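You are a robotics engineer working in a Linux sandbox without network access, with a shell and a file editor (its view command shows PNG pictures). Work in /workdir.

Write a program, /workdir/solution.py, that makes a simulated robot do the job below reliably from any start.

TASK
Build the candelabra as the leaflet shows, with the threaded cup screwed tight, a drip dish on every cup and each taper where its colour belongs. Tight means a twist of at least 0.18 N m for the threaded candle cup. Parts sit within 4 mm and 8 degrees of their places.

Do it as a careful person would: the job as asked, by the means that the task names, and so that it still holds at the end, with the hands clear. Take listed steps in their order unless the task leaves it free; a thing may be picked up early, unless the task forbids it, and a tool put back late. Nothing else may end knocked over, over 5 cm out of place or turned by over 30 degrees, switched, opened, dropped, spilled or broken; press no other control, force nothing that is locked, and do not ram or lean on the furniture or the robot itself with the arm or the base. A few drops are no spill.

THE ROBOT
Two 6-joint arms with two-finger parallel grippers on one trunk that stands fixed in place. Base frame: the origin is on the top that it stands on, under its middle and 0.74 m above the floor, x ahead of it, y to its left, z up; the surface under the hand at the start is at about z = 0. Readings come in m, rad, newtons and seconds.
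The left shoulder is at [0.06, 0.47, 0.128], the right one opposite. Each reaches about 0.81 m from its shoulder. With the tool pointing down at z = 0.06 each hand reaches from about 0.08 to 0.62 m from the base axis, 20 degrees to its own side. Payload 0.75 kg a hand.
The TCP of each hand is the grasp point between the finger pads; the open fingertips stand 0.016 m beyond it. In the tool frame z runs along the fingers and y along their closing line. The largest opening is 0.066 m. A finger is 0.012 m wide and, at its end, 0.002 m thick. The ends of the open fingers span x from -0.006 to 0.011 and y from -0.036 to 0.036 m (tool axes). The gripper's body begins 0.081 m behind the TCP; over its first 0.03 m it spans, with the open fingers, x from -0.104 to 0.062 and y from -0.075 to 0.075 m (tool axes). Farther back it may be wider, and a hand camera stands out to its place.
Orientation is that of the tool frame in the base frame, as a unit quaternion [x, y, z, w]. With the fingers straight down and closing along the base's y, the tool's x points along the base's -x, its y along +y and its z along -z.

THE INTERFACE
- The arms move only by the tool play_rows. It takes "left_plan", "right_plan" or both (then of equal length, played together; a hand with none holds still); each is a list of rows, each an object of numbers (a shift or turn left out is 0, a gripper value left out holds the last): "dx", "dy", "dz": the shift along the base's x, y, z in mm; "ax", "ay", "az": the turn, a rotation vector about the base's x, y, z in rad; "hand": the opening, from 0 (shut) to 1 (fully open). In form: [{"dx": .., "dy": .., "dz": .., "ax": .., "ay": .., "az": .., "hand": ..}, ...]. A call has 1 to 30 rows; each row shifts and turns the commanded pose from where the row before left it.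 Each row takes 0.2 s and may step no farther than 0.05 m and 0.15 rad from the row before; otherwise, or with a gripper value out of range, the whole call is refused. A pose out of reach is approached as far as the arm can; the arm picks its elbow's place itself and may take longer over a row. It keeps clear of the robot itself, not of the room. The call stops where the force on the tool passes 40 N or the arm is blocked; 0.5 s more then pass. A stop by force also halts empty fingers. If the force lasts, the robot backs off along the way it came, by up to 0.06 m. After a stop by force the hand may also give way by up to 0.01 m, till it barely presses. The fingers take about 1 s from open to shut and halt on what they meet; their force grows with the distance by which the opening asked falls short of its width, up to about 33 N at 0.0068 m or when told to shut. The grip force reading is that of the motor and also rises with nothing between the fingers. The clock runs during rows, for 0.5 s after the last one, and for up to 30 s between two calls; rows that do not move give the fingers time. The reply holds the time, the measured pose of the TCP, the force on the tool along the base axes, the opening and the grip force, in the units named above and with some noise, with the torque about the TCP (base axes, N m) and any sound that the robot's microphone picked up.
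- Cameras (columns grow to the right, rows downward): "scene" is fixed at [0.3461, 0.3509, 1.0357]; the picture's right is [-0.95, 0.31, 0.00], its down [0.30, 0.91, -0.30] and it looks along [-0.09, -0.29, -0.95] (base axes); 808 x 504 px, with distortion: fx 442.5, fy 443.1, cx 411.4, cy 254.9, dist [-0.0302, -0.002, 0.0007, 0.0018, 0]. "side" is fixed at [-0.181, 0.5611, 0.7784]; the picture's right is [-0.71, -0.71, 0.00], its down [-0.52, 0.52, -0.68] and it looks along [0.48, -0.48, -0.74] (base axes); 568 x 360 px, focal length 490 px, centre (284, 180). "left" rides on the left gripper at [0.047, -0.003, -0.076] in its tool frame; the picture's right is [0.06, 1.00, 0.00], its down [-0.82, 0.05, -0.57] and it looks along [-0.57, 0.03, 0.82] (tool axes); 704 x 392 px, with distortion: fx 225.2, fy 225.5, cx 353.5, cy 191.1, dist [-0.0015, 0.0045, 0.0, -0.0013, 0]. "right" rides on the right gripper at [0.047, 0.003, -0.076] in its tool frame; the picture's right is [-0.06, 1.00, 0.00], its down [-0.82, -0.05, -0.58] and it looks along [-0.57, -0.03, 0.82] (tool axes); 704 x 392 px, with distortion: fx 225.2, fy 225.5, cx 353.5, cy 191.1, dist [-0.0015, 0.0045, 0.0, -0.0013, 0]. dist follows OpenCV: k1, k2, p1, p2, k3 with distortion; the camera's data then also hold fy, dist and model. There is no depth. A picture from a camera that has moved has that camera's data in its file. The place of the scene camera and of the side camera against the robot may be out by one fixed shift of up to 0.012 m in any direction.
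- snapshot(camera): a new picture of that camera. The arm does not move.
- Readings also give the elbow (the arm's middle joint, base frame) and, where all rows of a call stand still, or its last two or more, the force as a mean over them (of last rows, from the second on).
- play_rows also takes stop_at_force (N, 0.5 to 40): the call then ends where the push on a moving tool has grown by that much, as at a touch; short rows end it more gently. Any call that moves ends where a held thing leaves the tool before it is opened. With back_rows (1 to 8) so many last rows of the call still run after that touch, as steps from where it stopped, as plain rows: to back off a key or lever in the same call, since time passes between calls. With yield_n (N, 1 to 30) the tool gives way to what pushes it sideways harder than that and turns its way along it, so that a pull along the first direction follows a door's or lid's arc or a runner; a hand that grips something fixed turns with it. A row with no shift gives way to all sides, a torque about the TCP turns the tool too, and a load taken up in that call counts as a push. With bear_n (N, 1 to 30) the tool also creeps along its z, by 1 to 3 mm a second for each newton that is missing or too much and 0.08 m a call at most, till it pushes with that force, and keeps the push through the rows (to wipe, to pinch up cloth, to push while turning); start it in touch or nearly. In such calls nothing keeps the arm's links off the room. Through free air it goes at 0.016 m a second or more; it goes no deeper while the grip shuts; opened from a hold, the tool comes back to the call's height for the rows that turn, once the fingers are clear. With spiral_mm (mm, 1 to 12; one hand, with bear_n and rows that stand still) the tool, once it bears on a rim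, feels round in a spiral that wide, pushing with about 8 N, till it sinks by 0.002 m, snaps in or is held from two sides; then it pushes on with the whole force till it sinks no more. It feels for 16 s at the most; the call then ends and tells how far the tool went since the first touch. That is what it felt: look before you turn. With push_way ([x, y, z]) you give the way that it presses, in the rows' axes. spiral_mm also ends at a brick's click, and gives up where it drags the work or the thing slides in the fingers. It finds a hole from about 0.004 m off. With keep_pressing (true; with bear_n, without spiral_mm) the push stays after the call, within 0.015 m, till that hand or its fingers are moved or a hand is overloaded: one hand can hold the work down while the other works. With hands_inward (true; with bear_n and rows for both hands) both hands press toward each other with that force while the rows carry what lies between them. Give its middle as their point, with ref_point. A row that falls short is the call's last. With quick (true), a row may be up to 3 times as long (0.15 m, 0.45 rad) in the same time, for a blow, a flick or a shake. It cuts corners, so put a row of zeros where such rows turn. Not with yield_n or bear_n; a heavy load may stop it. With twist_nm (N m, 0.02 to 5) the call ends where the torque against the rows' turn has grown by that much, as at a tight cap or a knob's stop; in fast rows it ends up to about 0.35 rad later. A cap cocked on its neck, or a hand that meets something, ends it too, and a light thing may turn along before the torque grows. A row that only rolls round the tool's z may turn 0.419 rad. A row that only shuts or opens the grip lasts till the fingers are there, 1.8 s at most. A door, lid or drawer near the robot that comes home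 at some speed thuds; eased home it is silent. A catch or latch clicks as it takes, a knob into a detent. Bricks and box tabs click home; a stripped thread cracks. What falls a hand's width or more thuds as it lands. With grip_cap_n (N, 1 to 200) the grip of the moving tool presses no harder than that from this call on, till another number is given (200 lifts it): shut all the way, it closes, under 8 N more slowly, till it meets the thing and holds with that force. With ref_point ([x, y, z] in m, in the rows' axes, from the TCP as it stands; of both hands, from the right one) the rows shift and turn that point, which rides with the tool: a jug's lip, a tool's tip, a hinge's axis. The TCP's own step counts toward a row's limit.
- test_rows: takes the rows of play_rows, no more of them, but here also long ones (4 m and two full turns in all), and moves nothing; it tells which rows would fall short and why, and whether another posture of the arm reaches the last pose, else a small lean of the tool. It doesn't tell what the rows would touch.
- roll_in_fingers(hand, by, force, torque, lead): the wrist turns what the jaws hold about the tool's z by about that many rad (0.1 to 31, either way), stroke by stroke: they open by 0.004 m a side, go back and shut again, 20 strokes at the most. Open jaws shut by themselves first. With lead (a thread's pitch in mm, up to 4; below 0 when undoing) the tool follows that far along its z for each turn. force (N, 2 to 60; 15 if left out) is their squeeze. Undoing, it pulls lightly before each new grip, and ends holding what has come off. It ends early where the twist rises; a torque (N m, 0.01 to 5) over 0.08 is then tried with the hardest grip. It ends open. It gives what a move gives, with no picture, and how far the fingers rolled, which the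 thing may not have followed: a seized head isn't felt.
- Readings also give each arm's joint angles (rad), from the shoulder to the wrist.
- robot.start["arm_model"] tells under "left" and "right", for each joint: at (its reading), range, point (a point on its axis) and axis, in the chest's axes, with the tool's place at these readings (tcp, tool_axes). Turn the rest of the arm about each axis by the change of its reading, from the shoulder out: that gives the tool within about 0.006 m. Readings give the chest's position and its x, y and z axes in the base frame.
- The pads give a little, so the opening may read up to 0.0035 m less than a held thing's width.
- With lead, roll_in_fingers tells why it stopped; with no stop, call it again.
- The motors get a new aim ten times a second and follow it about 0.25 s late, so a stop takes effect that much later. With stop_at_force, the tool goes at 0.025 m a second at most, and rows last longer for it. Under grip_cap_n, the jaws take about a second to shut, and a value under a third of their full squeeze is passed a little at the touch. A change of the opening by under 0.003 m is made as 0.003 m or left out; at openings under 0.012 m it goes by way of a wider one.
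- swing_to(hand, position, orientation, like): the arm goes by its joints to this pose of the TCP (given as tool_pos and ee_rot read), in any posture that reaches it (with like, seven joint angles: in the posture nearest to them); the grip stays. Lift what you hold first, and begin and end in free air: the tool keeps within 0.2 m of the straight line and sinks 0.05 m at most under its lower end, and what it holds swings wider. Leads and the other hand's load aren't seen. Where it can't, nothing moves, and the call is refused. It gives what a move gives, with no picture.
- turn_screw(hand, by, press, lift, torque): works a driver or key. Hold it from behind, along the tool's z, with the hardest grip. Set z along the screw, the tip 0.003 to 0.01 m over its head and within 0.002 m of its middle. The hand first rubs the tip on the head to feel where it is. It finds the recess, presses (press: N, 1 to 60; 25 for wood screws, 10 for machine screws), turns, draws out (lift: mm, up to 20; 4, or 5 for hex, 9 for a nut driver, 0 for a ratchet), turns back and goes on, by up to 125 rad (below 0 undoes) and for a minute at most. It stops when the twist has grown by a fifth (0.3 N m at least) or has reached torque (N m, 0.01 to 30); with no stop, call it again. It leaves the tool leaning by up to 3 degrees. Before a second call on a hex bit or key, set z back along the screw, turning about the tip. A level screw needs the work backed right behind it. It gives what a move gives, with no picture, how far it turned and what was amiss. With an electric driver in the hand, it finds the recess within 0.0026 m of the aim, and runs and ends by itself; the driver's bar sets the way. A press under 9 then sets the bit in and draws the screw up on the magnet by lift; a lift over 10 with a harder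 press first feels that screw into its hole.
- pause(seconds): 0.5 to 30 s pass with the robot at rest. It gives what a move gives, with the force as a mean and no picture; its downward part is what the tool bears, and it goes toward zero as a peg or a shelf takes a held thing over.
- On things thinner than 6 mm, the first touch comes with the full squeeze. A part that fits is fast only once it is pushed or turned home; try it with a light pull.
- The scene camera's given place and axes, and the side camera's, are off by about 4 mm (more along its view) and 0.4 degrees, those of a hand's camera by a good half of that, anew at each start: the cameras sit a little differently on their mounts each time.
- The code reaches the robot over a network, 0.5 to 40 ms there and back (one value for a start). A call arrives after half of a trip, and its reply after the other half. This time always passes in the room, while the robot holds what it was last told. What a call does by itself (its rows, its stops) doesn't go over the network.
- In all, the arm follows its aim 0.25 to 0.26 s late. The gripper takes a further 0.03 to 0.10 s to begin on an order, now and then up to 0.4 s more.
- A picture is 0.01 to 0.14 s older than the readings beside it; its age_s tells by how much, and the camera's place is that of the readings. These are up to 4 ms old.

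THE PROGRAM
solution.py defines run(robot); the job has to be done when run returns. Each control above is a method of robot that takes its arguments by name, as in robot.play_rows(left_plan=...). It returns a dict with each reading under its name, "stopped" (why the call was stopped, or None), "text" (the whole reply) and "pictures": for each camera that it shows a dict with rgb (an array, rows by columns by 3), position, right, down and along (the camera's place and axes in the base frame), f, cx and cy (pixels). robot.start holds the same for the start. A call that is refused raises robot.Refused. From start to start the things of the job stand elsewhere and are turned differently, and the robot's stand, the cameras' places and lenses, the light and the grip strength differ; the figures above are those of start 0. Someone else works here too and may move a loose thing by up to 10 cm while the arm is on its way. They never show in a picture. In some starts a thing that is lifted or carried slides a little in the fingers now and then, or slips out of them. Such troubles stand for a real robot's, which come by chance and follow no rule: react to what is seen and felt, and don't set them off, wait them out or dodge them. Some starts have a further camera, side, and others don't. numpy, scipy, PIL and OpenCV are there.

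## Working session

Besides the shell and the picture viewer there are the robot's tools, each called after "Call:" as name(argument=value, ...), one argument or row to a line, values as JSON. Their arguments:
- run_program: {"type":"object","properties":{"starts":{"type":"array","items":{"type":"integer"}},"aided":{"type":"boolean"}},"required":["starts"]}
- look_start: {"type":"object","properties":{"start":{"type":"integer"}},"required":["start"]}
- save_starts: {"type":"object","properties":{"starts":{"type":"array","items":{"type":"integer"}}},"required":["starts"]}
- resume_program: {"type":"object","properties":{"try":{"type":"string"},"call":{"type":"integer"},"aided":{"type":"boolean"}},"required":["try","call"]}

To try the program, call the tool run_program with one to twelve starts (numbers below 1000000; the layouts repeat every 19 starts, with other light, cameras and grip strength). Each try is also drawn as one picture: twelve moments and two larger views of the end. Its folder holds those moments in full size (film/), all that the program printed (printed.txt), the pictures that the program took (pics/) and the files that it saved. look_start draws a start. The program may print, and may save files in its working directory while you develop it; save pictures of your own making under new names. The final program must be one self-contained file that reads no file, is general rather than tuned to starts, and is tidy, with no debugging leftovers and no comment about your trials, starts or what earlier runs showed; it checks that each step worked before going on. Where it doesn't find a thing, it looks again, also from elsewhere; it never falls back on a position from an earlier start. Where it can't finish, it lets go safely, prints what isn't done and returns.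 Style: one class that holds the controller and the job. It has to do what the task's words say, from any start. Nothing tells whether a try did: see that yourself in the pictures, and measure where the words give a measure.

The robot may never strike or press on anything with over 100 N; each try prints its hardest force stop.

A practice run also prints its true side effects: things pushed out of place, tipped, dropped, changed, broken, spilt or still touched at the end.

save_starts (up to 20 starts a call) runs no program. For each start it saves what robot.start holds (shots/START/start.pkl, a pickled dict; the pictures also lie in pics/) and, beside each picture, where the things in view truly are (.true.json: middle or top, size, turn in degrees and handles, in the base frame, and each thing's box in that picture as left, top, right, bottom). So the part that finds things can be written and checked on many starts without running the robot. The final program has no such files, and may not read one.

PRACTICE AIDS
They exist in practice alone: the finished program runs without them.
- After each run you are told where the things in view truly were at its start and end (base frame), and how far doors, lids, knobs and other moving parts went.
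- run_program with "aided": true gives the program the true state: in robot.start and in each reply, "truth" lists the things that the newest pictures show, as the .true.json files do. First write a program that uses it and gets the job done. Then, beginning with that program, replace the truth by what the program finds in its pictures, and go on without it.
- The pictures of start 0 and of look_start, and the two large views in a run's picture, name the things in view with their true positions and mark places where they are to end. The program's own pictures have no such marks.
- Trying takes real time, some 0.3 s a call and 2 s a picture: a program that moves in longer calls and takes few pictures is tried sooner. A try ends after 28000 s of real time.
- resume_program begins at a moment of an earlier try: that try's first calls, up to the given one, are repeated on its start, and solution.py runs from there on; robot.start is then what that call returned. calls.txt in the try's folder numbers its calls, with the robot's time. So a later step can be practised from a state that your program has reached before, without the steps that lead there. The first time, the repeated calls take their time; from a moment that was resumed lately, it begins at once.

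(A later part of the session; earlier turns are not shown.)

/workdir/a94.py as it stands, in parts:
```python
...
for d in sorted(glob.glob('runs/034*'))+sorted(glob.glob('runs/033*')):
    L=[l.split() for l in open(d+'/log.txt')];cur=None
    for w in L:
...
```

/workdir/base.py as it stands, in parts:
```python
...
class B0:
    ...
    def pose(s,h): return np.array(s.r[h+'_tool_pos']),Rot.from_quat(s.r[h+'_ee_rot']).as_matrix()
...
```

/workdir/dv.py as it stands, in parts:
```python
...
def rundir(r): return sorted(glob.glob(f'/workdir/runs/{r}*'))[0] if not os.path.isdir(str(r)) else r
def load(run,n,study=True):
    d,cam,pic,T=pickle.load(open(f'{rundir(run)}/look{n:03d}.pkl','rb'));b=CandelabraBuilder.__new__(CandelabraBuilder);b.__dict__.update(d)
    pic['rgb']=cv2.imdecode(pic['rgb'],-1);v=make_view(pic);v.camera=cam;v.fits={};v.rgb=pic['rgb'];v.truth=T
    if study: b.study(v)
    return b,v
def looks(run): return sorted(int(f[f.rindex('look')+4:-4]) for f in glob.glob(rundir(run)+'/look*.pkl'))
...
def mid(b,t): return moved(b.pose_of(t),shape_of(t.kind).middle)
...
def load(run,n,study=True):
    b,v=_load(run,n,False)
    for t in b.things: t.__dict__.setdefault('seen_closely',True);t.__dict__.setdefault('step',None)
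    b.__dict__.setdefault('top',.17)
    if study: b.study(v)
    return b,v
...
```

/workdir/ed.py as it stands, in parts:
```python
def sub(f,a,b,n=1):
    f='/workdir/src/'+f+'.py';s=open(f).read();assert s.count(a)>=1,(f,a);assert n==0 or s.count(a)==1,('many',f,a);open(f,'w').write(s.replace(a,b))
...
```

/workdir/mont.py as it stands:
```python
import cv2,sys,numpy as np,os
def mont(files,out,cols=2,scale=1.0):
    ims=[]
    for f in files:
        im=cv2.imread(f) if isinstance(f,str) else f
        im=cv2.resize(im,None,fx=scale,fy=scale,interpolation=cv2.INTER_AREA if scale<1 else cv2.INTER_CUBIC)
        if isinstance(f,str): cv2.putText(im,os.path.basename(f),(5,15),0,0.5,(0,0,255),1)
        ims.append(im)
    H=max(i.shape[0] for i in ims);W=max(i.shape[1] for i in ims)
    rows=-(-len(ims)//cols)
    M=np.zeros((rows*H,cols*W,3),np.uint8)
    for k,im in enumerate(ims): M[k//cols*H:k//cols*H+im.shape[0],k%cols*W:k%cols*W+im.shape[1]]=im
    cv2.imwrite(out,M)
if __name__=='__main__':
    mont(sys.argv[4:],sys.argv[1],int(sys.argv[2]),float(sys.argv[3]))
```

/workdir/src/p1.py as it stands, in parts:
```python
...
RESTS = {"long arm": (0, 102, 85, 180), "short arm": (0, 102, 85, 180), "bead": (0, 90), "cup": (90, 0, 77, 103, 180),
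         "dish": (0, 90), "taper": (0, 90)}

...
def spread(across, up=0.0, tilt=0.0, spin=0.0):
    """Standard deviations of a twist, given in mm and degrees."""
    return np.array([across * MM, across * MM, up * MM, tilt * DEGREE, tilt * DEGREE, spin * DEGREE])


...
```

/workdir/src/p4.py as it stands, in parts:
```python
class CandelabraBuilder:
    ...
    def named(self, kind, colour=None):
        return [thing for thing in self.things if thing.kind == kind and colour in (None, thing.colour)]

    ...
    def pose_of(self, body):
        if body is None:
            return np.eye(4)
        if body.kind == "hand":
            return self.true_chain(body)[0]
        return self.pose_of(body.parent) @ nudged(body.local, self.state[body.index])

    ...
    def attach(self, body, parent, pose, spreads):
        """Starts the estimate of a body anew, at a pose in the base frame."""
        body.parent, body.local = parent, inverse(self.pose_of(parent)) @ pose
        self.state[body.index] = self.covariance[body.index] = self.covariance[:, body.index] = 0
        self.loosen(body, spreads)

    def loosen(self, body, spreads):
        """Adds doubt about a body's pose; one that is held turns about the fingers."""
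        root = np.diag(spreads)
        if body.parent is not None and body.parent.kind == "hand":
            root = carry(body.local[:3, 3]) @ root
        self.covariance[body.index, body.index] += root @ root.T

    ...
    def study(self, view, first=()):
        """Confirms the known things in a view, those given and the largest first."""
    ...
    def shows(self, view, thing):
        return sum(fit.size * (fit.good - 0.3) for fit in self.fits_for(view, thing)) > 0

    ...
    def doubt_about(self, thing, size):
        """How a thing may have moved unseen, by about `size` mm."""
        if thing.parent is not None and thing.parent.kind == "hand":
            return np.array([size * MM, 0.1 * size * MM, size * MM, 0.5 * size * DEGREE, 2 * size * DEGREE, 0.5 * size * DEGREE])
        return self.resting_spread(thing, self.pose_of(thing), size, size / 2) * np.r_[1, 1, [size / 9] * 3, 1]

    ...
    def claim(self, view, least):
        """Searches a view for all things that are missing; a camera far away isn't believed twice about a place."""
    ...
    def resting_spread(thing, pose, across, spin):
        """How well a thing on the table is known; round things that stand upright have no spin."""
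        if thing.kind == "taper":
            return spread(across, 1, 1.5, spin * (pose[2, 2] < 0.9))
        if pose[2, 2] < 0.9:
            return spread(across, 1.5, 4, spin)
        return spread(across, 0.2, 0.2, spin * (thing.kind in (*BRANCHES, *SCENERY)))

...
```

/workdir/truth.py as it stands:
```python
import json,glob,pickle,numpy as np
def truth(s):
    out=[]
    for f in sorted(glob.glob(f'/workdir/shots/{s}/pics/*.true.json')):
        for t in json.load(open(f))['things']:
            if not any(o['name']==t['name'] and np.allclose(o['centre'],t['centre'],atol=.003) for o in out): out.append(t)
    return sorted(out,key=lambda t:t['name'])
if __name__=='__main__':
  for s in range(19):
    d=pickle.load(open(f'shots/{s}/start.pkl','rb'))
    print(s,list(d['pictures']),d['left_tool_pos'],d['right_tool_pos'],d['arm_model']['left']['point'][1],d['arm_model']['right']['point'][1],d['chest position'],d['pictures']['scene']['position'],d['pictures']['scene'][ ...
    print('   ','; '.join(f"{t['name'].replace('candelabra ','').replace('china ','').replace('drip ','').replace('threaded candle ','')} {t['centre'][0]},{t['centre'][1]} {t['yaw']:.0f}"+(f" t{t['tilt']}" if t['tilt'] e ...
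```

Call:
run_program(
  starts=[19,21,23,25,31,35],
  aided=true,
)

```text
start 19: the program ran to its end; ended at 512 s after 275 calls; force stops 0; side effects: none; picture: runs/035_start19/film.png
truly, at the start (base frame, m): candelabra foot middle [0.247, 0.074, 0.085], turned 178.0 degrees; long candelabra arm middle [0.21, 0.311, 0.023], turned 92.0 degrees; china bead middle [0.28, -0.084, 0.012], turned 81.0 degrees; short candelabra arm middle [0.311, 0.356, 0.023], turned 103.0 degrees; china collar middle [0.414, 0.423, 0.005], turned 61.0 degrees; drip dish middle [0.221, -0.255, 0.006], turned -142.0 degrees; blue taper middle [0.412, -0.07, 0.068], turned 1.0 degrees; drip dish middle [0.523, -0.263, 0.006], turned 21.0 degrees; blue taper middle [0.414, -0.226, 0.068], turned 1.0 degrees; drip dish middle [0.318, -0.284, 0.006], turned 135.0 degrees; pink taper middle [0.414, -0.278, 0.068], turned 1.0 degrees; drip dish middle [0.434, 0.024, 0.006], turned 142.0 degrees; pink taper middle [0.413, -0.122, 0.068], turned 1.0 degrees; drip dish middle [0.24, -0.166, 0.006], turned 106.0 degrees; cream taper middle [0.413, -0.174, 0.068], turned 1.0 degrees; threaded candle cup middle [0.404, 0.301, 0.019], turned 146.0 degrees
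truly, at the end (base frame, m): candelabra foot middle [0.247, 0.074, 0.085], turned 178.0 degrees; long candelabra arm middle [0.247, 0.074, 0.111], turned -93.0 degrees; china bead middle [0.28, -0.084, 0.012], turned 81.0 degrees; short candelabra arm middle [0.311, 0.356, 0.023], turned 103.0 degrees; china collar middle [0.414, 0.423, 0.005], turned 61.0 degrees; drip dish middle [0.221, -0.255, 0.006], turned -142.0 degrees; blue taper middle [0.252, 0.184, 0.172], turned 102.0 degrees; drip dish middle [0.523, -0.263, 0.006], turned 21.0 degrees; blue taper middle [0.241, -0.035, 0.172], turned 72.0 degrees; drip dish middle [0.318, -0.284, 0.006], turned 135.0 degrees; pink taper middle [0.414, -0.278, 0.068], turned 0.0 degrees; drip dish middle [0.434, 0.024, 0.006], turned 142.0 degrees; pink taper middle [0.413, -0.122, 0.068], turned 1.0 degrees; drip dish middle [0.24, -0.166, 0.006], turned 106.0 degrees; cream taper middle [0.413, -0.174, 0.068], turned 0.0 degrees; threaded candle cup middle [0.404, 0.301, 0.019], turned 146.0 degrees
Trouble: the taper slipped out of the fingers.
Trouble: the taper isn't where it was.
Trouble: the taper slipped out of the fingers.
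Trouble: the taper has moved.
Trouble: the taper has moved.
Trouble: the taper has moved.
Trouble: the taper has moved.
Trouble: the taper has moved.
The candelabra is built.

start 21: the program ran to its end; ended at 473 s after 237 calls; force stops 0; side effects: none; picture: runs/035_start21/film.png
truly, at the start (base frame, m): candelabra foot middle [0.279, 0.058, 0.085], turned 9.0 degrees; long candelabra arm middle [0.303, 0.345, 0.023], turned -4.0 degrees; china bead middle [0.118, 0.264, 0.012], turned -80.0 degrees; short candelabra arm middle [0.411, 0.15, 0.023], turned -92.0 degrees; china collar middle [0.321, 0.477, 0.005], turned -28.0 degrees; drip dish middle [0.333, 0.229, 0.006], turned 40.0 degrees; blue taper middle [0.419, -0.035, 0.068], turned -4.0 degrees; drip dish middle [0.049, -0.13, 0.006], turned 162.0 degrees; blue taper middle [0.407, -0.191, 0.068], turned -4.0 degrees; drip dish middle [0.251, -0.178, 0.006], turned -34.0 degrees; pink taper middle [0.403, -0.243, 0.068], turned -4.0 degrees; drip dish middle [0.249, -0.307, 0.006], turned 11.0 degrees; pink taper middle [0.415, -0.087, 0.068], turned -4.0 degrees; drip dish middle [0.153, -0.081, 0.006], turned 87.0 degrees; cream taper middle [0.411, -0.139, 0.068], turned -4.0 degrees; threaded candle cup middle [0.163, 0.175, 0.019], turned -165.0 degrees
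truly, at the end (base frame, m): candelabra foot middle [0.279, 0.058, 0.085], turned 9.0 degrees; long candelabra arm middle [0.279, 0.058, 0.111], turned -79.0 degrees; china bead middle [0.118, 0.264, 0.012], turned -80.0 degrees; short candelabra arm middle [0.411, 0.15, 0.023], turned -92.0 degrees; china collar middle [0.321, 0.477, 0.005], turned -28.0 degrees; drip dish middle [0.333, 0.229, 0.006], turned 40.0 degrees; blue taper middle [0.487, -0.043, 0.025], turned -95.0 degrees; drip dish middle [0.049, -0.13, 0.006], turned 162.0 degrees; blue taper middle [0.258, 0.166, 0.172], turned 75.0 degrees; drip dish middle [0.251, -0.178, 0.006], turned -34.0 degrees; pink taper middle [0.403, -0.243, 0.068], turned -4.0 degrees; drip dish middle [0.249, -0.307, 0.006], turned 11.0 degrees; pink taper middle [0.415, -0.087, 0.068], turned -4.0 degrees; drip dish middle [0.153, -0.081, 0.006], turned 87.0 degrees; cream taper middle [0.411, -0.139, 0.068], turned -4.0 degrees; threaded candle cup middle [0.163, 0.175, 0.019], turned -165.0 degrees
Trouble: the taper slipped out of the fingers.
Trouble: the taper isn't where it was.
Trouble: something on the table has been moved.
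Trouble: the taper slipped out of the fingers.
Trouble: something is in the left hand's way.
Trouble: the taper has moved.
Trouble: no taper can be brought to its place.
Trouble: no taper can be brought to its place.
Trouble: no taper can be brought to its place.
Trouble: no taper can be brought to its place.
ll last):
  File "solution.py", line 2081, in run
    else: b=Dev(TAP);MAIN(b)
                     ~~~~^^^
  File "solution.py", line 2109, in MAIN
    b.build()
    ~~~~~~~^^
  File "solution.py", line 2033, in build
    self.work()
    ~~~~~~~~~^^
  File "solution.py", line 2000, in work
    self.tried(self.advance)
    ~~~~~~~~~~^^^^^^^^^^^^^^
  File "solution.py", line 2092, in tried
    if s.ntrouble>=10 or TAP.n>520 and not s.done: raise SystemError('too much trouble')
                                                   ^^^^^^^^^^^^^^^^^^^^^^^^^^^^^^^^^^^^^
SystemError: too much trouble

start 23: the program ran to its end; ended at 398 s after 209 calls; force stops 0; side effects: none; picture: runs/035_start23/film.png
truly, at the start (base frame, m): candelabra foot middle [0.31, 0.072, 0.085], turned -87.0 degrees; long candelabra arm middle [0.122, 0.243, 0.023], turned 165.0 degrees; china bead middle [0.463, 0.358, 0.012], turned -12.0 degrees; short candelabra arm middle [0.299, 0.264, 0.023], turned -94.0 degrees; china collar middle [0.474, 0.179, 0.005], turned -142.0 degrees; drip dish middle [0.296, -0.057, 0.006], turned -166.0 degrees; blue taper middle [0.455, -0.047, 0.068], turned 11.0 degrees; drip dish middle [0.154, 0.137, 0.006], turned 90.0 degrees; blue taper middle [0.486, -0.2, 0.068], turned 11.0 degrees; drip dish middle [0.117, 0.044, 0.006], turned 44.0 degrees; pink taper middle [0.496, -0.251, 0.068], turned 11.0 degrees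; drip dish middle [0.24, -0.268, 0.006], turned -113.0 degrees; pink taper middle [0.465, -0.098, 0.068], turned 11.0 degrees; drip dish middle [0.325, -0.313, 0.006], turned 27.0 degrees; cream taper middle [0.476, -0.149, 0.068], turned 11.0 degrees; threaded candle cup middle [0.395, 0.295, 0.019], turned 0.0 degrees
truly, at the end (base frame, m): candelabra foot middle [0.31, 0.072, 0.085], turned -87.0 degrees; long candelabra arm middle [0.31, 0.072, 0.111], turned -89.0 degrees; china bead middle [0.463, 0.358, 0.012], turned -12.0 degrees; short candelabra arm middle [0.299, 0.264, 0.023], turned -94.0 degrees; china collar middle [0.474, 0.179, 0.005], turned -142.0 degrees; drip dish middle [0.296, -0.057, 0.006], turned -166.0 degrees; blue taper middle [0.508, -0.037, 0.029], turned 172.0 degrees; drip dish middle [0.154, 0.137, 0.006], turned 90.0 degrees; blue taper middle [0.312, -0.038, 0.172], turned 65.0 degrees; drip dish middle [0.117, 0.044, 0.006], turned 44.0 degrees; pink taper middle [0.496, -0.251, 0.068], turned 11.0 degrees; drip dish middle [0.24, -0.268, 0.006], turned -113.0 degrees; pink taper middle [0.465, -0.098, 0.068], turned 11.0 degrees; drip dish middle [0.325, -0.313, 0.006], turned 27.0 degrees; cream taper middle [0.476, -0.149, 0.068], turned 11.0 degrees; threaded candle cup middle [0.395, 0.295, 0.019], turned 0.0 degrees
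Trouble: the taper slipped out of the fingers.
Trouble: the taper isn't where it was.
Trouble: the taper slipped out of the fingers.
Trouble: no taper can be brought to its place.
Trouble: no taper can be brought to its place.
Trouble: no taper can be brought to its place.
Trouble: no taper can be brought to its place.
Trouble: no taper can be brought to its place.
Trouble: no taper can be brought to its place.
Trouble: no taper can be brought to its place.
ll last):
  File "solution.py", line 2081, in run
    else: b=Dev(TAP);MAIN(b)
                     ~~~~^^^
  File "solution.py", line 2109, in MAIN
    b.build()
    ~~~~~~~^^
  File "solution.py", line 2033, in build
    self.work()
    ~~~~~~~~~^^
  File "solution.py", line 2000, in work
    self.tried(self.advance)
    ~~~~~~~~~~^^^^^^^^^^^^^^
  File "solution.py", line 2092, in tried
    if s.ntrouble>=10 or TAP.n>520 and not s.done: raise SystemError('too much trouble')
                                                   ^^^^^^^^^^^^^^^^^^^^^^^^^^^^^^^^^^^^^
SystemError: too much trouble

start 25: the program ran to its end; ended at 471 s after 242 calls; force stops 0; side effects: none; picture: runs/035_start25/film.png
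truly, at the start (base frame, m): candelabra foot middle [0.314, -0.048, 0.085], turned 111.0 degrees; long candelabra arm middle [0.157, 0.255, 0.023], turned 60.0 degrees; china bead middle [0.457, 0.31, 0.012], turned 95.0 degrees; short candelabra arm middle [0.307, 0.213, 0.023], turned -104.0 degrees; china collar middle [0.441, 0.143, 0.005], turned 114.0 degrees; drip dish middle [0.312, -0.315, 0.006], turned -106.0 degrees; blue taper middle [0.448, -0.176, 0.068], turned 3.0 degrees; drip dish middle [0.162, -0.063, 0.006], turned 113.0 degrees; blue taper middle [0.456, -0.332, 0.068], turned 3.0 degrees; drip dish middle [0.424, -0.468, 0.006], turned 160.0 degrees; pink taper middle [0.458, -0.384, 0.068], turned 3.0 degrees; drip dish middle [0.227, -0.249, 0.006], turned -62.0 degrees; pink taper middle [0.45, -0.228, 0.068], turned 3.0 degrees; drip dish middle [0.475, -0.102, 0.006], turned -177.0 degrees; cream taper middle [0.453, -0.28, 0.068], turned 3.0 degrees; threaded candle cup middle [0.396, 0.227, 0.019], turned 99.0 degrees
truly, at the end (base frame, m): candelabra foot middle [0.314, -0.047, 0.085], turned 112.0 degrees; long candelabra arm middle [0.315, -0.047, 0.111], turned 112.0 degrees; china bead middle [0.457, 0.31, 0.012], turned 95.0 degrees; short candelabra arm middle [0.307, 0.213, 0.023], turned -104.0 degrees; china collar middle [0.441, 0.143, 0.005], turned 114.0 degrees; drip dish middle [0.312, -0.315, 0.006], turned -106.0 degrees; blue taper middle [0.501, -0.177, 0.029], turned -158.0 degrees; drip dish middle [0.162, -0.063, 0.006], turned 113.0 degrees; blue taper middle [0.274, 0.055, 0.172], turned 64.0 degrees; drip dish middle [0.424, -0.468, 0.006], turned 160.0 degrees; pink taper middle [0.458, -0.384,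 0.068], turned 3.0 degrees; drip dish middle [0.227, -0.249, 0.006], turned -62.0 degrees; pink taper middle [0.45, -0.228, 0.068], turned 3.0 degrees; drip dish middle [0.475, -0.102, 0.006], turned -177.0 degrees; cream taper middle [0.453, -0.28, 0.068], turned 3.0 degrees; threaded candle cup middle [0.396, 0.227, 0.019], turned 99.0 degrees
Trouble: the taper slipped out of the fingers.
Trouble: the taper isn't where it was.
Trouble: the taper isn't where it was.
Trouble: something on the table has been moved.
Trouble: the taper slipped out of the fingers.
Trouble: the taper isn't where it was.
Trouble: the taper isn't where it was.
Trouble: the taper has moved.
Trouble: the taper has moved.
Trouble: the fingers missed the taper.
ll last):
  File "solution.py", line 2081, in run
    else: b=Dev(TAP);MAIN(b)
                     ~~~~^^^
  File "solution.py", line 2109, in MAIN
    b.build()
    ~~~~~~~^^
  File "solution.py", line 2033, in build
    self.work()
    ~~~~~~~~~^^
  File "solution.py", line 2000, in work
    self.tried(self.advance)
    ~~~~~~~~~~^^^^^^^^^^^^^^
  File "solution.py", line 2092, in tried
    if s.ntrouble>=10 or TAP.n>520 and not s.done: raise SystemError('too much trouble')
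                                                   ^^^^^^^^^^^^^^^^^^^^^^^^^^^^^^^^^^^^^
SystemError: too much trouble

start 31: the program ran to its end; ended at 583 s after 300 calls; force stops 0; side effects: none; picture: runs/035_start31/film.png
truly, at the start (base frame, m): candelabra foot middle [0.366, 0.061, 0.085], turned 13.0 degrees; long candelabra arm middle [0.249, 0.325, 0.023], turned -92.0 degrees; china bead middle [0.416, 0.382, 0.012], turned 119.0 degrees; short candelabra arm middle [0.327, 0.294, 0.023], turned -90.0 degrees; china collar middle [0.449, 0.21, 0.005], turned -178.0 degrees; drip dish middle [0.093, 0.011, 0.006], turned 78.0 degrees; blue taper middle [0.42, -0.071, 0.068], turned 0.0 degrees; drip dish middle [0.521, -0.065, 0.006], turned 108.0 degrees; blue taper middle [0.42, -0.227, 0.068], turned 0.0 degrees; drip dish middle [0.224, -0.161, 0.006], turned 119.0 degrees; pink taper middle [0.42, -0.279, 0.068], turned 0.0 degrees; drip dish middle [0.276, -0.259, 0.006], turned -84.0 degrees; pink taper middle [0.42, -0.123, 0.068], turned 0.0 degrees; drip dish middle [0.633, -0.189, 0.006], turned 132.0 degrees; cream taper middle [0.42, -0.175, 0.068], turned 0.0 degrees; threaded candle cup middle [0.097, 0.232, 0.019], turned 130.0 degrees
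truly, at the end (base frame, m): candelabra foot middle [0.366, 0.061, 0.085], turned 13.0 degrees; long candelabra arm middle [0.366, 0.061, 0.111], turned 14.0 degrees; china bead middle [0.416, 0.382, 0.012], turned 119.0 degrees; short candelabra arm middle [0.327, 0.294, 0.023], turned -90.0 degrees; china collar middle [0.449, 0.21, 0.005], turned -178.0 degrees; drip dish middle [0.093, 0.011, 0.006], turned 78.0 degrees; blue taper middle [0.487, -0.062, 0.027], turned -120.0 degrees; drip dish middle [0.522, -0.064, 0.006], turned 108.0 degrees; blue taper middle [0.472, 0.087, 0.172], turned 93.0 degrees; drip dish middle [0.224, -0.161, 0.006], turned 119.0 degrees; pink taper middle [0.42, -0.28, 0.068], turned 0.0 degrees; drip dish middle [0.276, -0.259, 0.006], turned -84.0 degrees; pink taper middle [0.421, -0.124, 0.068], turned 0.0 degrees; drip dish middle [0.633, -0.189, 0.006], turned 132.0 degrees; cream taper middle [0.42, -0.176, 0.068], turned 0.0 degrees; threaded candle cup middle [0.097, 0.232, 0.019], turned 130.0 degrees
Trouble: the taper slipped out of the fingers.
Trouble: the taper isn't where it was.
Trouble: the taper slipped out of the fingers.
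Trouble: the taper isn't where it was.
Trouble: the taper has moved.
Trouble: the taper has moved.
Trouble: the fingers missed the taper.
Trouble: the fingers missed the taper.
Trouble: the taper has moved.
Trouble: the taper has moved.
ll last):
  File "solution.py", line 2081, in run
    else: b=Dev(TAP);MAIN(b)
                     ~~~~^^^
  File "solution.py", line 2109, in MAIN
    b.build()
    ~~~~~~~^^
  File "solution.py", line 2033, in build
    self.work()
    ~~~~~~~~~^^
  File "solution.py", line 2000, in work
    self.tried(self.advance)
    ~~~~~~~~~~^^^^^^^^^^^^^^
  File "solution.py", line 2092, in tried
    if s.ntrouble>=10 or TAP.n>520 and not s.done: raise SystemError('too much trouble')
                                                   ^^^^^^^^^^^^^^^^^^^^^^^^^^^^^^^^^^^^^
SystemError: too much trouble

start 35: the program ran to its end; ended at 527 s after 302 calls; force stops 1, the hardest at 44 N; side effects: none; picture: runs/035_start35/film.png
truly, at the start (base frame, m): candelabra foot middle [0.228, -0.06, 0.085], turned -170.0 degrees; long candelabra arm middle [0.149, 0.203, 0.023], turned -72.0 degrees; china bead middle [0.405, 0.084, 0.012], turned 160.0 degrees; short candelabra arm middle [0.277, 0.229, 0.023], turned 92.0 degrees; china collar middle [0.447, 0.157, 0.005], turned 122.0 degrees; drip dish middle [0.539, -0.046, 0.006], turned -89.0 degrees; blue taper middle [0.36, -0.015, 0.068], turned 12.0 degrees; drip dish middle [0.61, -0.152, 0.006], turned 169.0 degrees; blue taper middle [0.392, -0.167, 0.068], turned 12.0 degrees; drip dish middle [0.143, -0.303, 0.006], turned -93.0 degrees; pink taper middle [0.403, -0.218, 0.068], turned 12.0 degrees; drip dish middle [0.425, -0.304, 0.006], turned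 -9.0 degrees; pink taper middle [0.371, -0.066, 0.068], turned 12.0 degrees; drip dish middle [0.163, -0.196, 0.006], turned -73.0 degrees; cream taper middle [0.382, -0.116, 0.068], turned 12.0 degrees; threaded candle cup middle [0.357, 0.191, 0.019], turned 89.0 degrees
truly, at the end (base frame, m): candelabra foot middle [0.228, -0.06, 0.085], turned -170.0 degrees; long candelabra arm middle [0.227, -0.06, 0.111], turned -81.0 degrees; china bead middle [0.405, 0.084, 0.012], turned 160.0 degrees; short candelabra arm middle [0.277, 0.229, 0.023], turned 92.0 degrees; china collar middle [0.447, 0.157, 0.005], turned 122.0 degrees; drip dish middle [0.539, -0.046, 0.006], turned -89.0 degrees; blue taper middle [0.245, -0.168, 0.172], turned -120.0 degrees; drip dish middle [0.61, -0.152, 0.006], turned 169.0 degrees; blue taper middle [0.21, 0.049, 0.172], turned 79.0 degrees; drip dish middle [0.143, -0.303, 0.006], turned -93.0 degrees; pink taper middle [0.403, -0.218, 0.068], turned 12.0 degrees; drip dish middle [0.425, -0.304, 0.006], turned -9.0 degrees; pink taper middle [0.371, -0.066, 0.068], turned 12.0 degrees; drip dish middle [0.163, -0.196, 0.006], turned -73.0 degrees; cream taper middle [0.382, -0.116, 0.068], turned 12.0 degrees; threaded candle cup middle [0.357, 0.191, 0.019], turned 89.0 degrees
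Trouble: the taper slipped out of the fingers.
Trouble: the taper slipped out of the fingers.
Trouble: the taper has moved.
Trouble: the fingers missed the taper.
Trouble: the fingers missed the taper.
Trouble: the fingers missed the taper.
Trouble: the taper has moved.
Trouble: the taper has moved.
The candelabra is built.
```

```bash
cd /workdir; cat > a98.py <<'E'
from dv import *
# estimates of the loose, fallen tapers against the truth at each look
for run in sys.argv[1:]:
    d=rundir(run);print(run);ev={}
    for l in open(d+'/log.txt'):
        w=l.split()
        if len(w)>2 and w[2] in('TROUBLE','leg','DROP','left'): ev.setdefault(int(w[0]),[]).append(' '.join(w[2:]).replace('the ','')[:34] if w[2]!='left' else 'left')
    first=min(k for k in ev if 'DROP' in ev[k]);last=''
    for n in sorted(set(looks(run))|set(ev)):
        if n<first: continue
        s=''
        if n in looks(run):
            b,v=load(run,n,False)
            E=[t for t in b.named('taper','blue') if t.fallen and t.parent is None and t.local is not None]
            T=[t for t in v.truth or [] if t['name']=='blue taper' and 3<t.get('tilt',0)]
            s='est '+' '.join('%s ax%s'%(np.round(mid(b,t)*1000).astype(int).tolist(),np.round(b.pose_of(t)[:3,2],2).tolist()) for t in E)+' true '+' '.join('%s t%d'%(np.round(np.array(t['centre'])*1000).astype(int).tolist(),t['tilt']) for t in T)
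            s=v.camera.kind[0]+' '+s if s!=last else '';last=s[2:] or last
        if n in ev or (s and v.camera.parent is None): print(' ',n,s,ev.get(n,''))
E
python a98.py 035_start19 035_start35 | cut -c1-170
```

```text
035_start19
  89  ['DROP']
  90  ['TROUBLE taper slipped out of finge']
  95 s est [412, -68, 68] ax[0.07, 0.06, 1.0] true [467, -82, 28] t115 
  96  ['leg taper left 1 2.25 25.81']
  100  ["TROUBLE taper isn't where it was"]
  105 s est [460, -85, 9] ax[0.99, -0.11, -0.01] true [467, -82, 28] t115 
  106  ['leg taper right 2 1.01 14.58']
  119  ['DROP']
  120  ['TROUBLE taper slipped out of finge']
  124 s est [362, -232, 68] ax[-0.0, -0.02, 1.0] [461, -85, 9] ax[0.99, -0.11, -0.01] true [467, -82, 28] t115 
  125  ['leg taper right 2 0.72 15.27']
  146 s est [343, 0, 60] ax[-0.0, -0.0, 1.0] [453, -76, 7] ax[-0.97, 0.24, 0.02] true [467, -82, 28] t115 ['leg taper right 1 0.67 15.15']
  176 r est [461, -67, 11] ax[0.9, -0.44, -0.06] true [467, -82, 28] t115 ['left']
  177 s est [459, -72, 11] ax[-0.92, 0.39, 0.05] true [467, -82, 28] t115 ['leg taper left 2 6.24 25.95']
  184  ['TROUBLE taper has moved']
  188 s est [458, -86, 16] ax[1.0, -0.08, -0.02] true [467, -82, 28] t115 ['leg taper right 1 9.52 45.81']
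  192  ['TROUBLE taper has moved']
  196 s est [454, -80, 26] ax[-0.97, 0.21, 0.08] true [467, -82, 28] t115 ['leg taper left 1 7.22 35.21']
  200  ['TROUBLE taper has moved']
  204 s est [457, -82, 30] ax[0.99, -0.15, -0.07] true [467, -82, 28] t115 ['leg taper right 1 7.34 48.30']
  208  ['TROUBLE taper has moved']
  212 s est [456, -82, 34] ax[-0.96, 0.21, 0.16] true [467, -82, 28] t115 ['leg taper left 1 5.25 37.33']
  216  ['TROUBLE taper has moved']
  220 s est [456, -82, 32] ax[0.97, -0.15, -0.21] true [467, -82, 28] t115 ['leg taper right 2 4.21 37.68']
  244 s est [125, -102, 9] ax[0.71, -0.7, -0.01] true [127, -102, 9] t91 ['leg taper right 1 3.80 35.46']
  271  ['left']
035_start35
  98  ['DROP']
  99  ['TROUBLE taper slipped out of finge']
  104 s est [428, -4, 10] ax[0.95, 0.32, -0.0] true [415, -3, 28] t115 
  105  ['leg taper right 1 2.33 14.98']
  116  ['DROP']
  117  ['TROUBLE taper slipped out of finge']
  121 s est [428, -4, 10] ax[0.95, 0.32, -0.0] [345, -170, 68] ax[-0.0, -0.02, 1.0] true [415, -3, 28] t115 
  122  ['leg taper right 1 1.93 15.66']
  162  ['left']
  163  ['leg taper left 2 2.98 10.01']
  170  ['TROUBLE taper has moved']
  174 s est [412, -3, 10] ax[0.98, 0.19, 0.0] true [415, -3, 28] t115 ['leg taper left 2 3.92 9.98']
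  183  ['TROUBLE fingers missed taper']
  188 s est [413, -5, 10] ax[0.97, 0.22, -0.02] true [415, 0, 28] t115 ['leg taper left 2 3.55 9.04']
  198  ['TROUBLE fingers missed taper']
  203 s est [414, 0, 11] ax[0.98, 0.2, 0.0] true [416, 0, 28] t115 ['leg taper left 2 4.69 9.02']
  212  ['TROUBLE fingers missed taper']
  217 s est [414, -1, 12] ax[0.98, 0.18, 0.02] true [416, 2, 28] t114 ['leg taper left 2 4.86 9.31']
  224 l est [411, 2, 12] ax[0.99, 0.13, 0.01] true [416, 2, 28] t114 ['TROUBLE taper has moved']
  229 s est [403, -10, 11] ax[-0.95, -0.31, 0.01] true [416, 2, 28] t114 ['leg taper left 2 7.40 28.60']
  233  ['TROUBLE taper has moved']
  237 s est [410, -3, 16] ax[0.97, 0.23, 0.03] true [416, 2, 28] t114 ['leg taper left 2 4.31 20.37']
  258 s est [396, 405, 9] ax[0.04, 1.0, -0.0] true [391, 406, 9] t91 ['leg taper left 1 2.89 35.13']
  298  ['left']
```

```bash
cd /workdir && cat > e_17.py <<'E'
from ed import *
sub('p1','"taper": (0, 90)}','"taper": (0, 90, 115)}')
sub('p4','''        if thing.kind == "taper":
            return spread(across, 1, 1.5, spin * (pose[2, 2] < 0.9))
''','''        if thing.kind == "taper":  # one that has fallen may lean on the rack
            return spread(across, 1, 1.5) if pose[2, 2] > 0.9 else spread(across, 8, 10, spin)
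''')
E
python e_17.py; grep -n -A4 "^def spread" src/p1.py; cat > a99.py <<'E'
from dv import *
# replay the search for fallen tapers on saved looks with the present code
for a in sys.argv[1:]:
    run,*ns=a.split(':');keep=None
    for n in map(int,ns):
        b,v=load(run,n,False);T=[t for t in v.truth or [] if t['name']=='blue taper' and 20<t.get('tilt',0)]
        if not T: continue
        c=[t for t in b.named('taper','blue') if t.fallen and (t.local is None or t.parent is None)]
        p=min(c,key=lambda t:np.linalg.norm((mid(b,t) if t.local is not None else t.last_seen)-T[0]['centre']))
        if keep is None: p.local=None;b.study(v);b.mirages=[];t0=time.time();b.claim(v,.62)
        else:
            b.attach(p,None,keep[0],np.zeros(6));b.covariance[p.index,p.index]=keep[1];b.loosen(p,b.doubt_about(p,1));b.study(v,[p])
            for doubt in(3,9):
                if not b.shows(v,p): b.loosen(p,b.doubt_about(p,doubt));b.study(v,[p])
        f=v.fits.get(id(p))
        if p.local is not None: keep=b.pose_of(p),b.covariance[p.index,p.index].copy()
        print(run,n,v.camera.kind,p.local is not None and (np.round(mid(b,p)*1000),np.round(b.pose_of(p)[:3,2],2),round(np.degrees(np.arccos(b.pose_of(p)[2,2])))),f and round(f.agreement,2),'true',np.round(np.array(T[0]['centre'])*1000),T[0]['tilt'])
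E
for r in 19 35 21 23 25 31; do echo $r $(./L.sh 035_start$r 80 260 look | awk '/DROP/{f=1} f&&$1=="look"{printf "%s%s ",$2,substr($3,1,1)} f&&/leg/{printf "L "} f&&/TROUBLE/{printf "! "} f&&/left \[/{printf "ok "}'); done
```

```text
132:def spread(across, up=0.0, tilt=0.0, spin=0.0):
133-    """Standard deviations of a twist, given in mm and degrees."""
134-    return np.array([across * MM, across * MM, up * MM, tilt * DEGREE, tilt * DEGREE, spin * DEGREE])
135-
136-
19 ! 91l 95s 96s L 100l ! 101l 105s 106s L 109r 112r 117r ! 121r 124s 125s L 129r 131r 135r 138r 145r 146s L 149r 151r 155r 158r 160r 166r 173r 176r ok 177s L 184l ! 188s L 192r ! 196s L 200l ! 204s L 208r ! 212s L 216l ! 220s L 224r 227r 232r 236r 243r 244s L 248r 250r 254r 258r 260r
35 ! 100r 104s 105s L 108r 110r 114r ! 118r 121s 122s L 126r 128r 132r 135r 137r 143r 149r 152r 159r 162r ok 163s L 170l ! 174s L 178l 180l ! 188s L 192l 194l ! 203s L 207l 209l ! 217s L 221l 224l ! 229s L 233l ! 237s L 241l 243l 247l 250l 257l 258s L
21 ! 90l 94s 95s L 99l ! 100l 104s 105s L 108r 110r ! 117l 121s 125l 126s 127s L 133r 135r 139r ! 143r 146s 147s L 151r 153r 157r 161r 163r 169r 173r 175r 181r 187r 192r 195r 201r 204r ok 205s L 212l ! 220s L 224l 226l ! 231s ! 232s 233s ! 234s 235s ! 236s 237s !
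23 ! 93l 97s 98s L 102l ! 103l 107s 110r 116l 117s 118s L 124r 126r 130r ! 134r 137s 138s L 141r 143r 147r 150r 158r 159s L 162r 164r 168r 171r 173r 179r 183r 190r 193r ok 194s ! 198s 199s ! 200s 201s ! 202s 203s ! 204s 205s ! 206s 207s ! 208s 209s !
25 ! 102r 106s 107s L 110r ! 111r 114s 117r 123l ! 124l 128s 129s L 132r ! 133r 136s 137s L 140r 142r 146r ! 150r 153s 154s L 157r 159r 163r 166r 168r 173r 178r 181r ok 182s 189l 195r 201l ! 202l 206s 207s L 210r ! 211r 214s 215s L 219r ! 223s L 227r ! 231s L 235r 238r !
31 ! 97l 101s 102s L 106l ! 107l 110l 114s 117r 123l 124s 125s L 131r 133r 137r ! 141r 144s 145s L 148r 150r 154r 157r 163r 164s L 171l 174l 180l 183l 185l 190l 196l 199l 204l 207l ok 208s L 215r ! 216r 223l 230r 233s 234s L 238r ! 242s L 246r 248r ! 253s L 257r 260r
```

```bash
cd /workdir && ls && wc -l src/*.py && cat build.sh && cat m29.py && cat m30.py && diff -r src_034 src | head -150
```

```text
L.sh
P.sh
S.sh
a1.py
a10.py
a11.py
a12.py
a13.py
a14.py
a15.py
a16.py
a17.py
a18.py
a19.py
a2.py
a20.py
a21.py
a22.py
a23.py
a24.py
a25.py
a26.py
a27.py
a28.py
a29.py
a3.py
a30.py
a31.py
a4.py
a40.py
a41.py
a42.py
a43.py
a44.py
a45.py
a46.py
a47.py
a48.py
a49.py
a5.py
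a50.py
a51.py
a52.py
a53.py
a54.py
a55.py
a56.py
a57.py
a58.py
a59.py
a6.py
a60.py
a61.py
a62.py
a63.py
a64.py
a65.py
a66.py
a67.py
a68.py
a69.py
a7.py
a70.py
a71.py
a72.py
a73.py
a74.py
a75.py
a76.py
a77.py
a78.py
a79.py
a8.py
a80.py
a80b.py
a81.py
a82.py
a83.py
a84.py
a85.py
a86.py
a87.py
a88.py
a89.py
a9.py
a90.py
a91.py
a92.py
a93.py
a94.py
a95.py
a96.py
a97.py
a98.py
a99.py
all.py
armres.npy
ba.pkl
ba.py
ba0.pkl
base.py
build.sh
col.pkl
dims.json
dims0.json
dv.py
e1.py
e2.py
e3.py
e4.py
e6.py
e7.py
e8.py
e_1.py
e_10.py
e_11.py
e_12.py
e_13.py
e_14.py
e_15.py
e_16.py
e_17.py
e_2.py
e_3.py
e_4.py
e_5.py
e_6.py
e_7.py
ed.py
fing.py
fr.pkl
k0.py
kin.py
leaf.pkl
leaf2.pkl
lg.py
m1.py
m2.py
m20.py
m21.py
m22.py
m23.py
m24.py
m25.py
m26.py
m27.py
m28.py
m29.py
m3.py
m30.py
m4.py
models.py
mont.py
pics
plot.py
runs
selfd.pkl
sh1.py
shots
solution.py
src
src_030
src_031
src_032
src_032pre
src_033
src_034
src_ctx3
src_ctx4
src_ctx5
start0
t1.py
tap.npy
truth.py
v
vis.py
z1.py
z2.py
    46 src/dev.py
   183 src/p1.py
   289 src/p2.py
   234 src/p3.py
   342 src/p4.py
   334 src/p5.py
   659 src/p6.py
  2087 total
#!/bin/bash
cd /workdir; if [ "$1" = final ]; then cat src/p?.py > solution.py; else cat src/p?.py src/dev.py $1 > solution.py; fi; python -c "import ast;ast.parse(open('solution.py').read())"
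def guard(b):
    t=b.__class__.tried
    def tried(s,a):
        ok=t(s,a);s.ntrouble=getattr(s,'ntrouble',0)+(not ok)
        if s.ntrouble>=8 or TAP.n>1100 and not s.done: raise SystemError('too much trouble')
        return ok
    b.__class__.tried=tried
def MAIN(b): guard(b);b.build()
def guard(b):
    t=b.__class__.tried
    def tried(s,a):
        ok=t(s,a);s.ntrouble=getattr(s,'ntrouble',0)+(not ok)
        if s.ntrouble>=10 or TAP.n>520 and not s.done: raise SystemError('too much trouble')
        return ok
    b.__class__.tried=tried
def MAIN(b):
    guard(b);C=b.__class__
    C.steps_left=lambda s:[x for x in s.steps if x.part is None and (x.kind=='long arm' or x.colour=='blue')]
    C.hard_to_screw=lambda s,l:False
    def inspect(s): s.withdraw();s.done=True
    C.inspect=inspect;pick=C.pick;b.drops=0
    def dropping(s,leg):
        pick(s,leg);p=leg.part
        if p.kind=='taper' and not getattr(p,'dropped',0):
            p.dropped=1;s.drops+=1
            if s.drops==2: s.rise(leg.hand,.06);s.glide(leg.hand,shift(-.05,0,0)@s.pose_of(leg.hand))
            else: s.glide(leg.hand,shift(-.006,0,0)@s.pose_of(leg.hand))
            s.note('DROP');s.set_opening(leg.hand,40)
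    C.pick=dropping
    b.build()
diff -r src_034/p1.py src/p1.py
70c70
<          "dish": (0, 90, 180), "taper": (0, 90)}
---
>          "dish": (0, 90), "taper": (0, 90, 115)}
diff -r src_034/p2.py src/p2.py
61c61
<         "taper": [lathe([(0, 0), (9.9, 0), (9.9, 72), (8.5, 108), (1.8, 120), (0, 120)], 32)],
---
>         "taper": [lathe([(0, 0), (10, 0), (10, 72), (8.3, 108), (1.8, 120), (0, 120)], 32)],
diff -r src_034/p3.py src/p3.py
225a226,227
>     if kind == "dish":  # for one that lies upside down
>         grasps += [grasp(shift(0, 0, 3.5 * MM), tilt, lying, width, 0) for tilt in (-145, -135, 135, 145)]
diff -r src_034/p4.py src/p4.py
178,179c178,180
<         for thing in self.known():
<             if thing.kind in ("cup", "taper") and thing.parent is None and abs(self.pose_of(thing)[2, 2]) < 0.5:
---
>         for thing in self.loose():
>             lying = abs(self.pose_of(thing)[2, 2]) < 0.5
>             if thing.kind in ("cup", "taper") and lying or thing.kind == "dish" and thing.fallen:
183c184
<         """Turns the estimate of a lying thing end for end if the view clearly speaks for that."""
---
>         """Turns the estimate of a thing end for end if the view clearly speaks for that."""
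185c186
<         if fit is None or fit.size < 40:
---
>         if fit is None or fit.size < 40 or thing.kind == "dish" and np.linalg.norm(fit.pose[:3, 3]) > 0.23:
192c193,195
<         if rival is not None and rival.support > fit.support + 0.08 and rival.agreement > 0.4:
---
>         if rival is None or rival.agreement < 0.4:
>             return
>         if rival.agreement > fit.agreement + 0.15 if thing.kind == "dish" else rival.support > fit.support + 0.08:
311,312c314,315
<         if thing.kind == "taper":
<             return spread(across, 1, 1.5, spin * (pose[2, 2] < 0.9))
---
>         if thing.kind == "taper":  # one that has fallen may lean on the rack
>             return spread(across, 1, 1.5) if pose[2, 2] > 0.9 else spread(across, 8, 10, spin)
diff -r src_034/p6.py src/p6.py
413c413
<             return self.pose_of(holder) @ shift(*aside, height) @ place
---
>             return shift(*aside, 0) @ self.pose_of(holder) @ shift(0, 0, height) @ place
421,422c421,425
<         for attempt in range(14):
<             aside = step.play * np.sqrt(attempt) * np.array([np.cos(2.4 * attempt), np.sin(2.4 * attempt)])
---
>         sight = (self.pose_of(part) - self.pose_of(hand.camera))[:2, 3]
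>         along, across = np.array([sight, [-sight[1], sight[0]]]) / np.linalg.norm(sight)
>         for attempt in range(10):  # a spiral that is drawn out along the line of sight, where the eye errs most
>             aside = np.sqrt(attempt) * ((step.play + 0.6 * MM) * np.cos(2.4 * attempt) * along
>                                         + 0.8 * step.play * np.sin(2.4 * attempt) * across)
529c532,533
<             return moved(self.pose_of(cup), grasp.pose[:3, 3]) - self.pose_of(hand)[:3, 3]
---
>             offset = moved(self.pose_of(cup), grasp.pose[:3, 3]) - self.pose_of(hand)[:3, 3]
>             return offset - [0, 0, np.clip(offset[2], -1.5 * MM, 0)]  # a little too high does no harm
```

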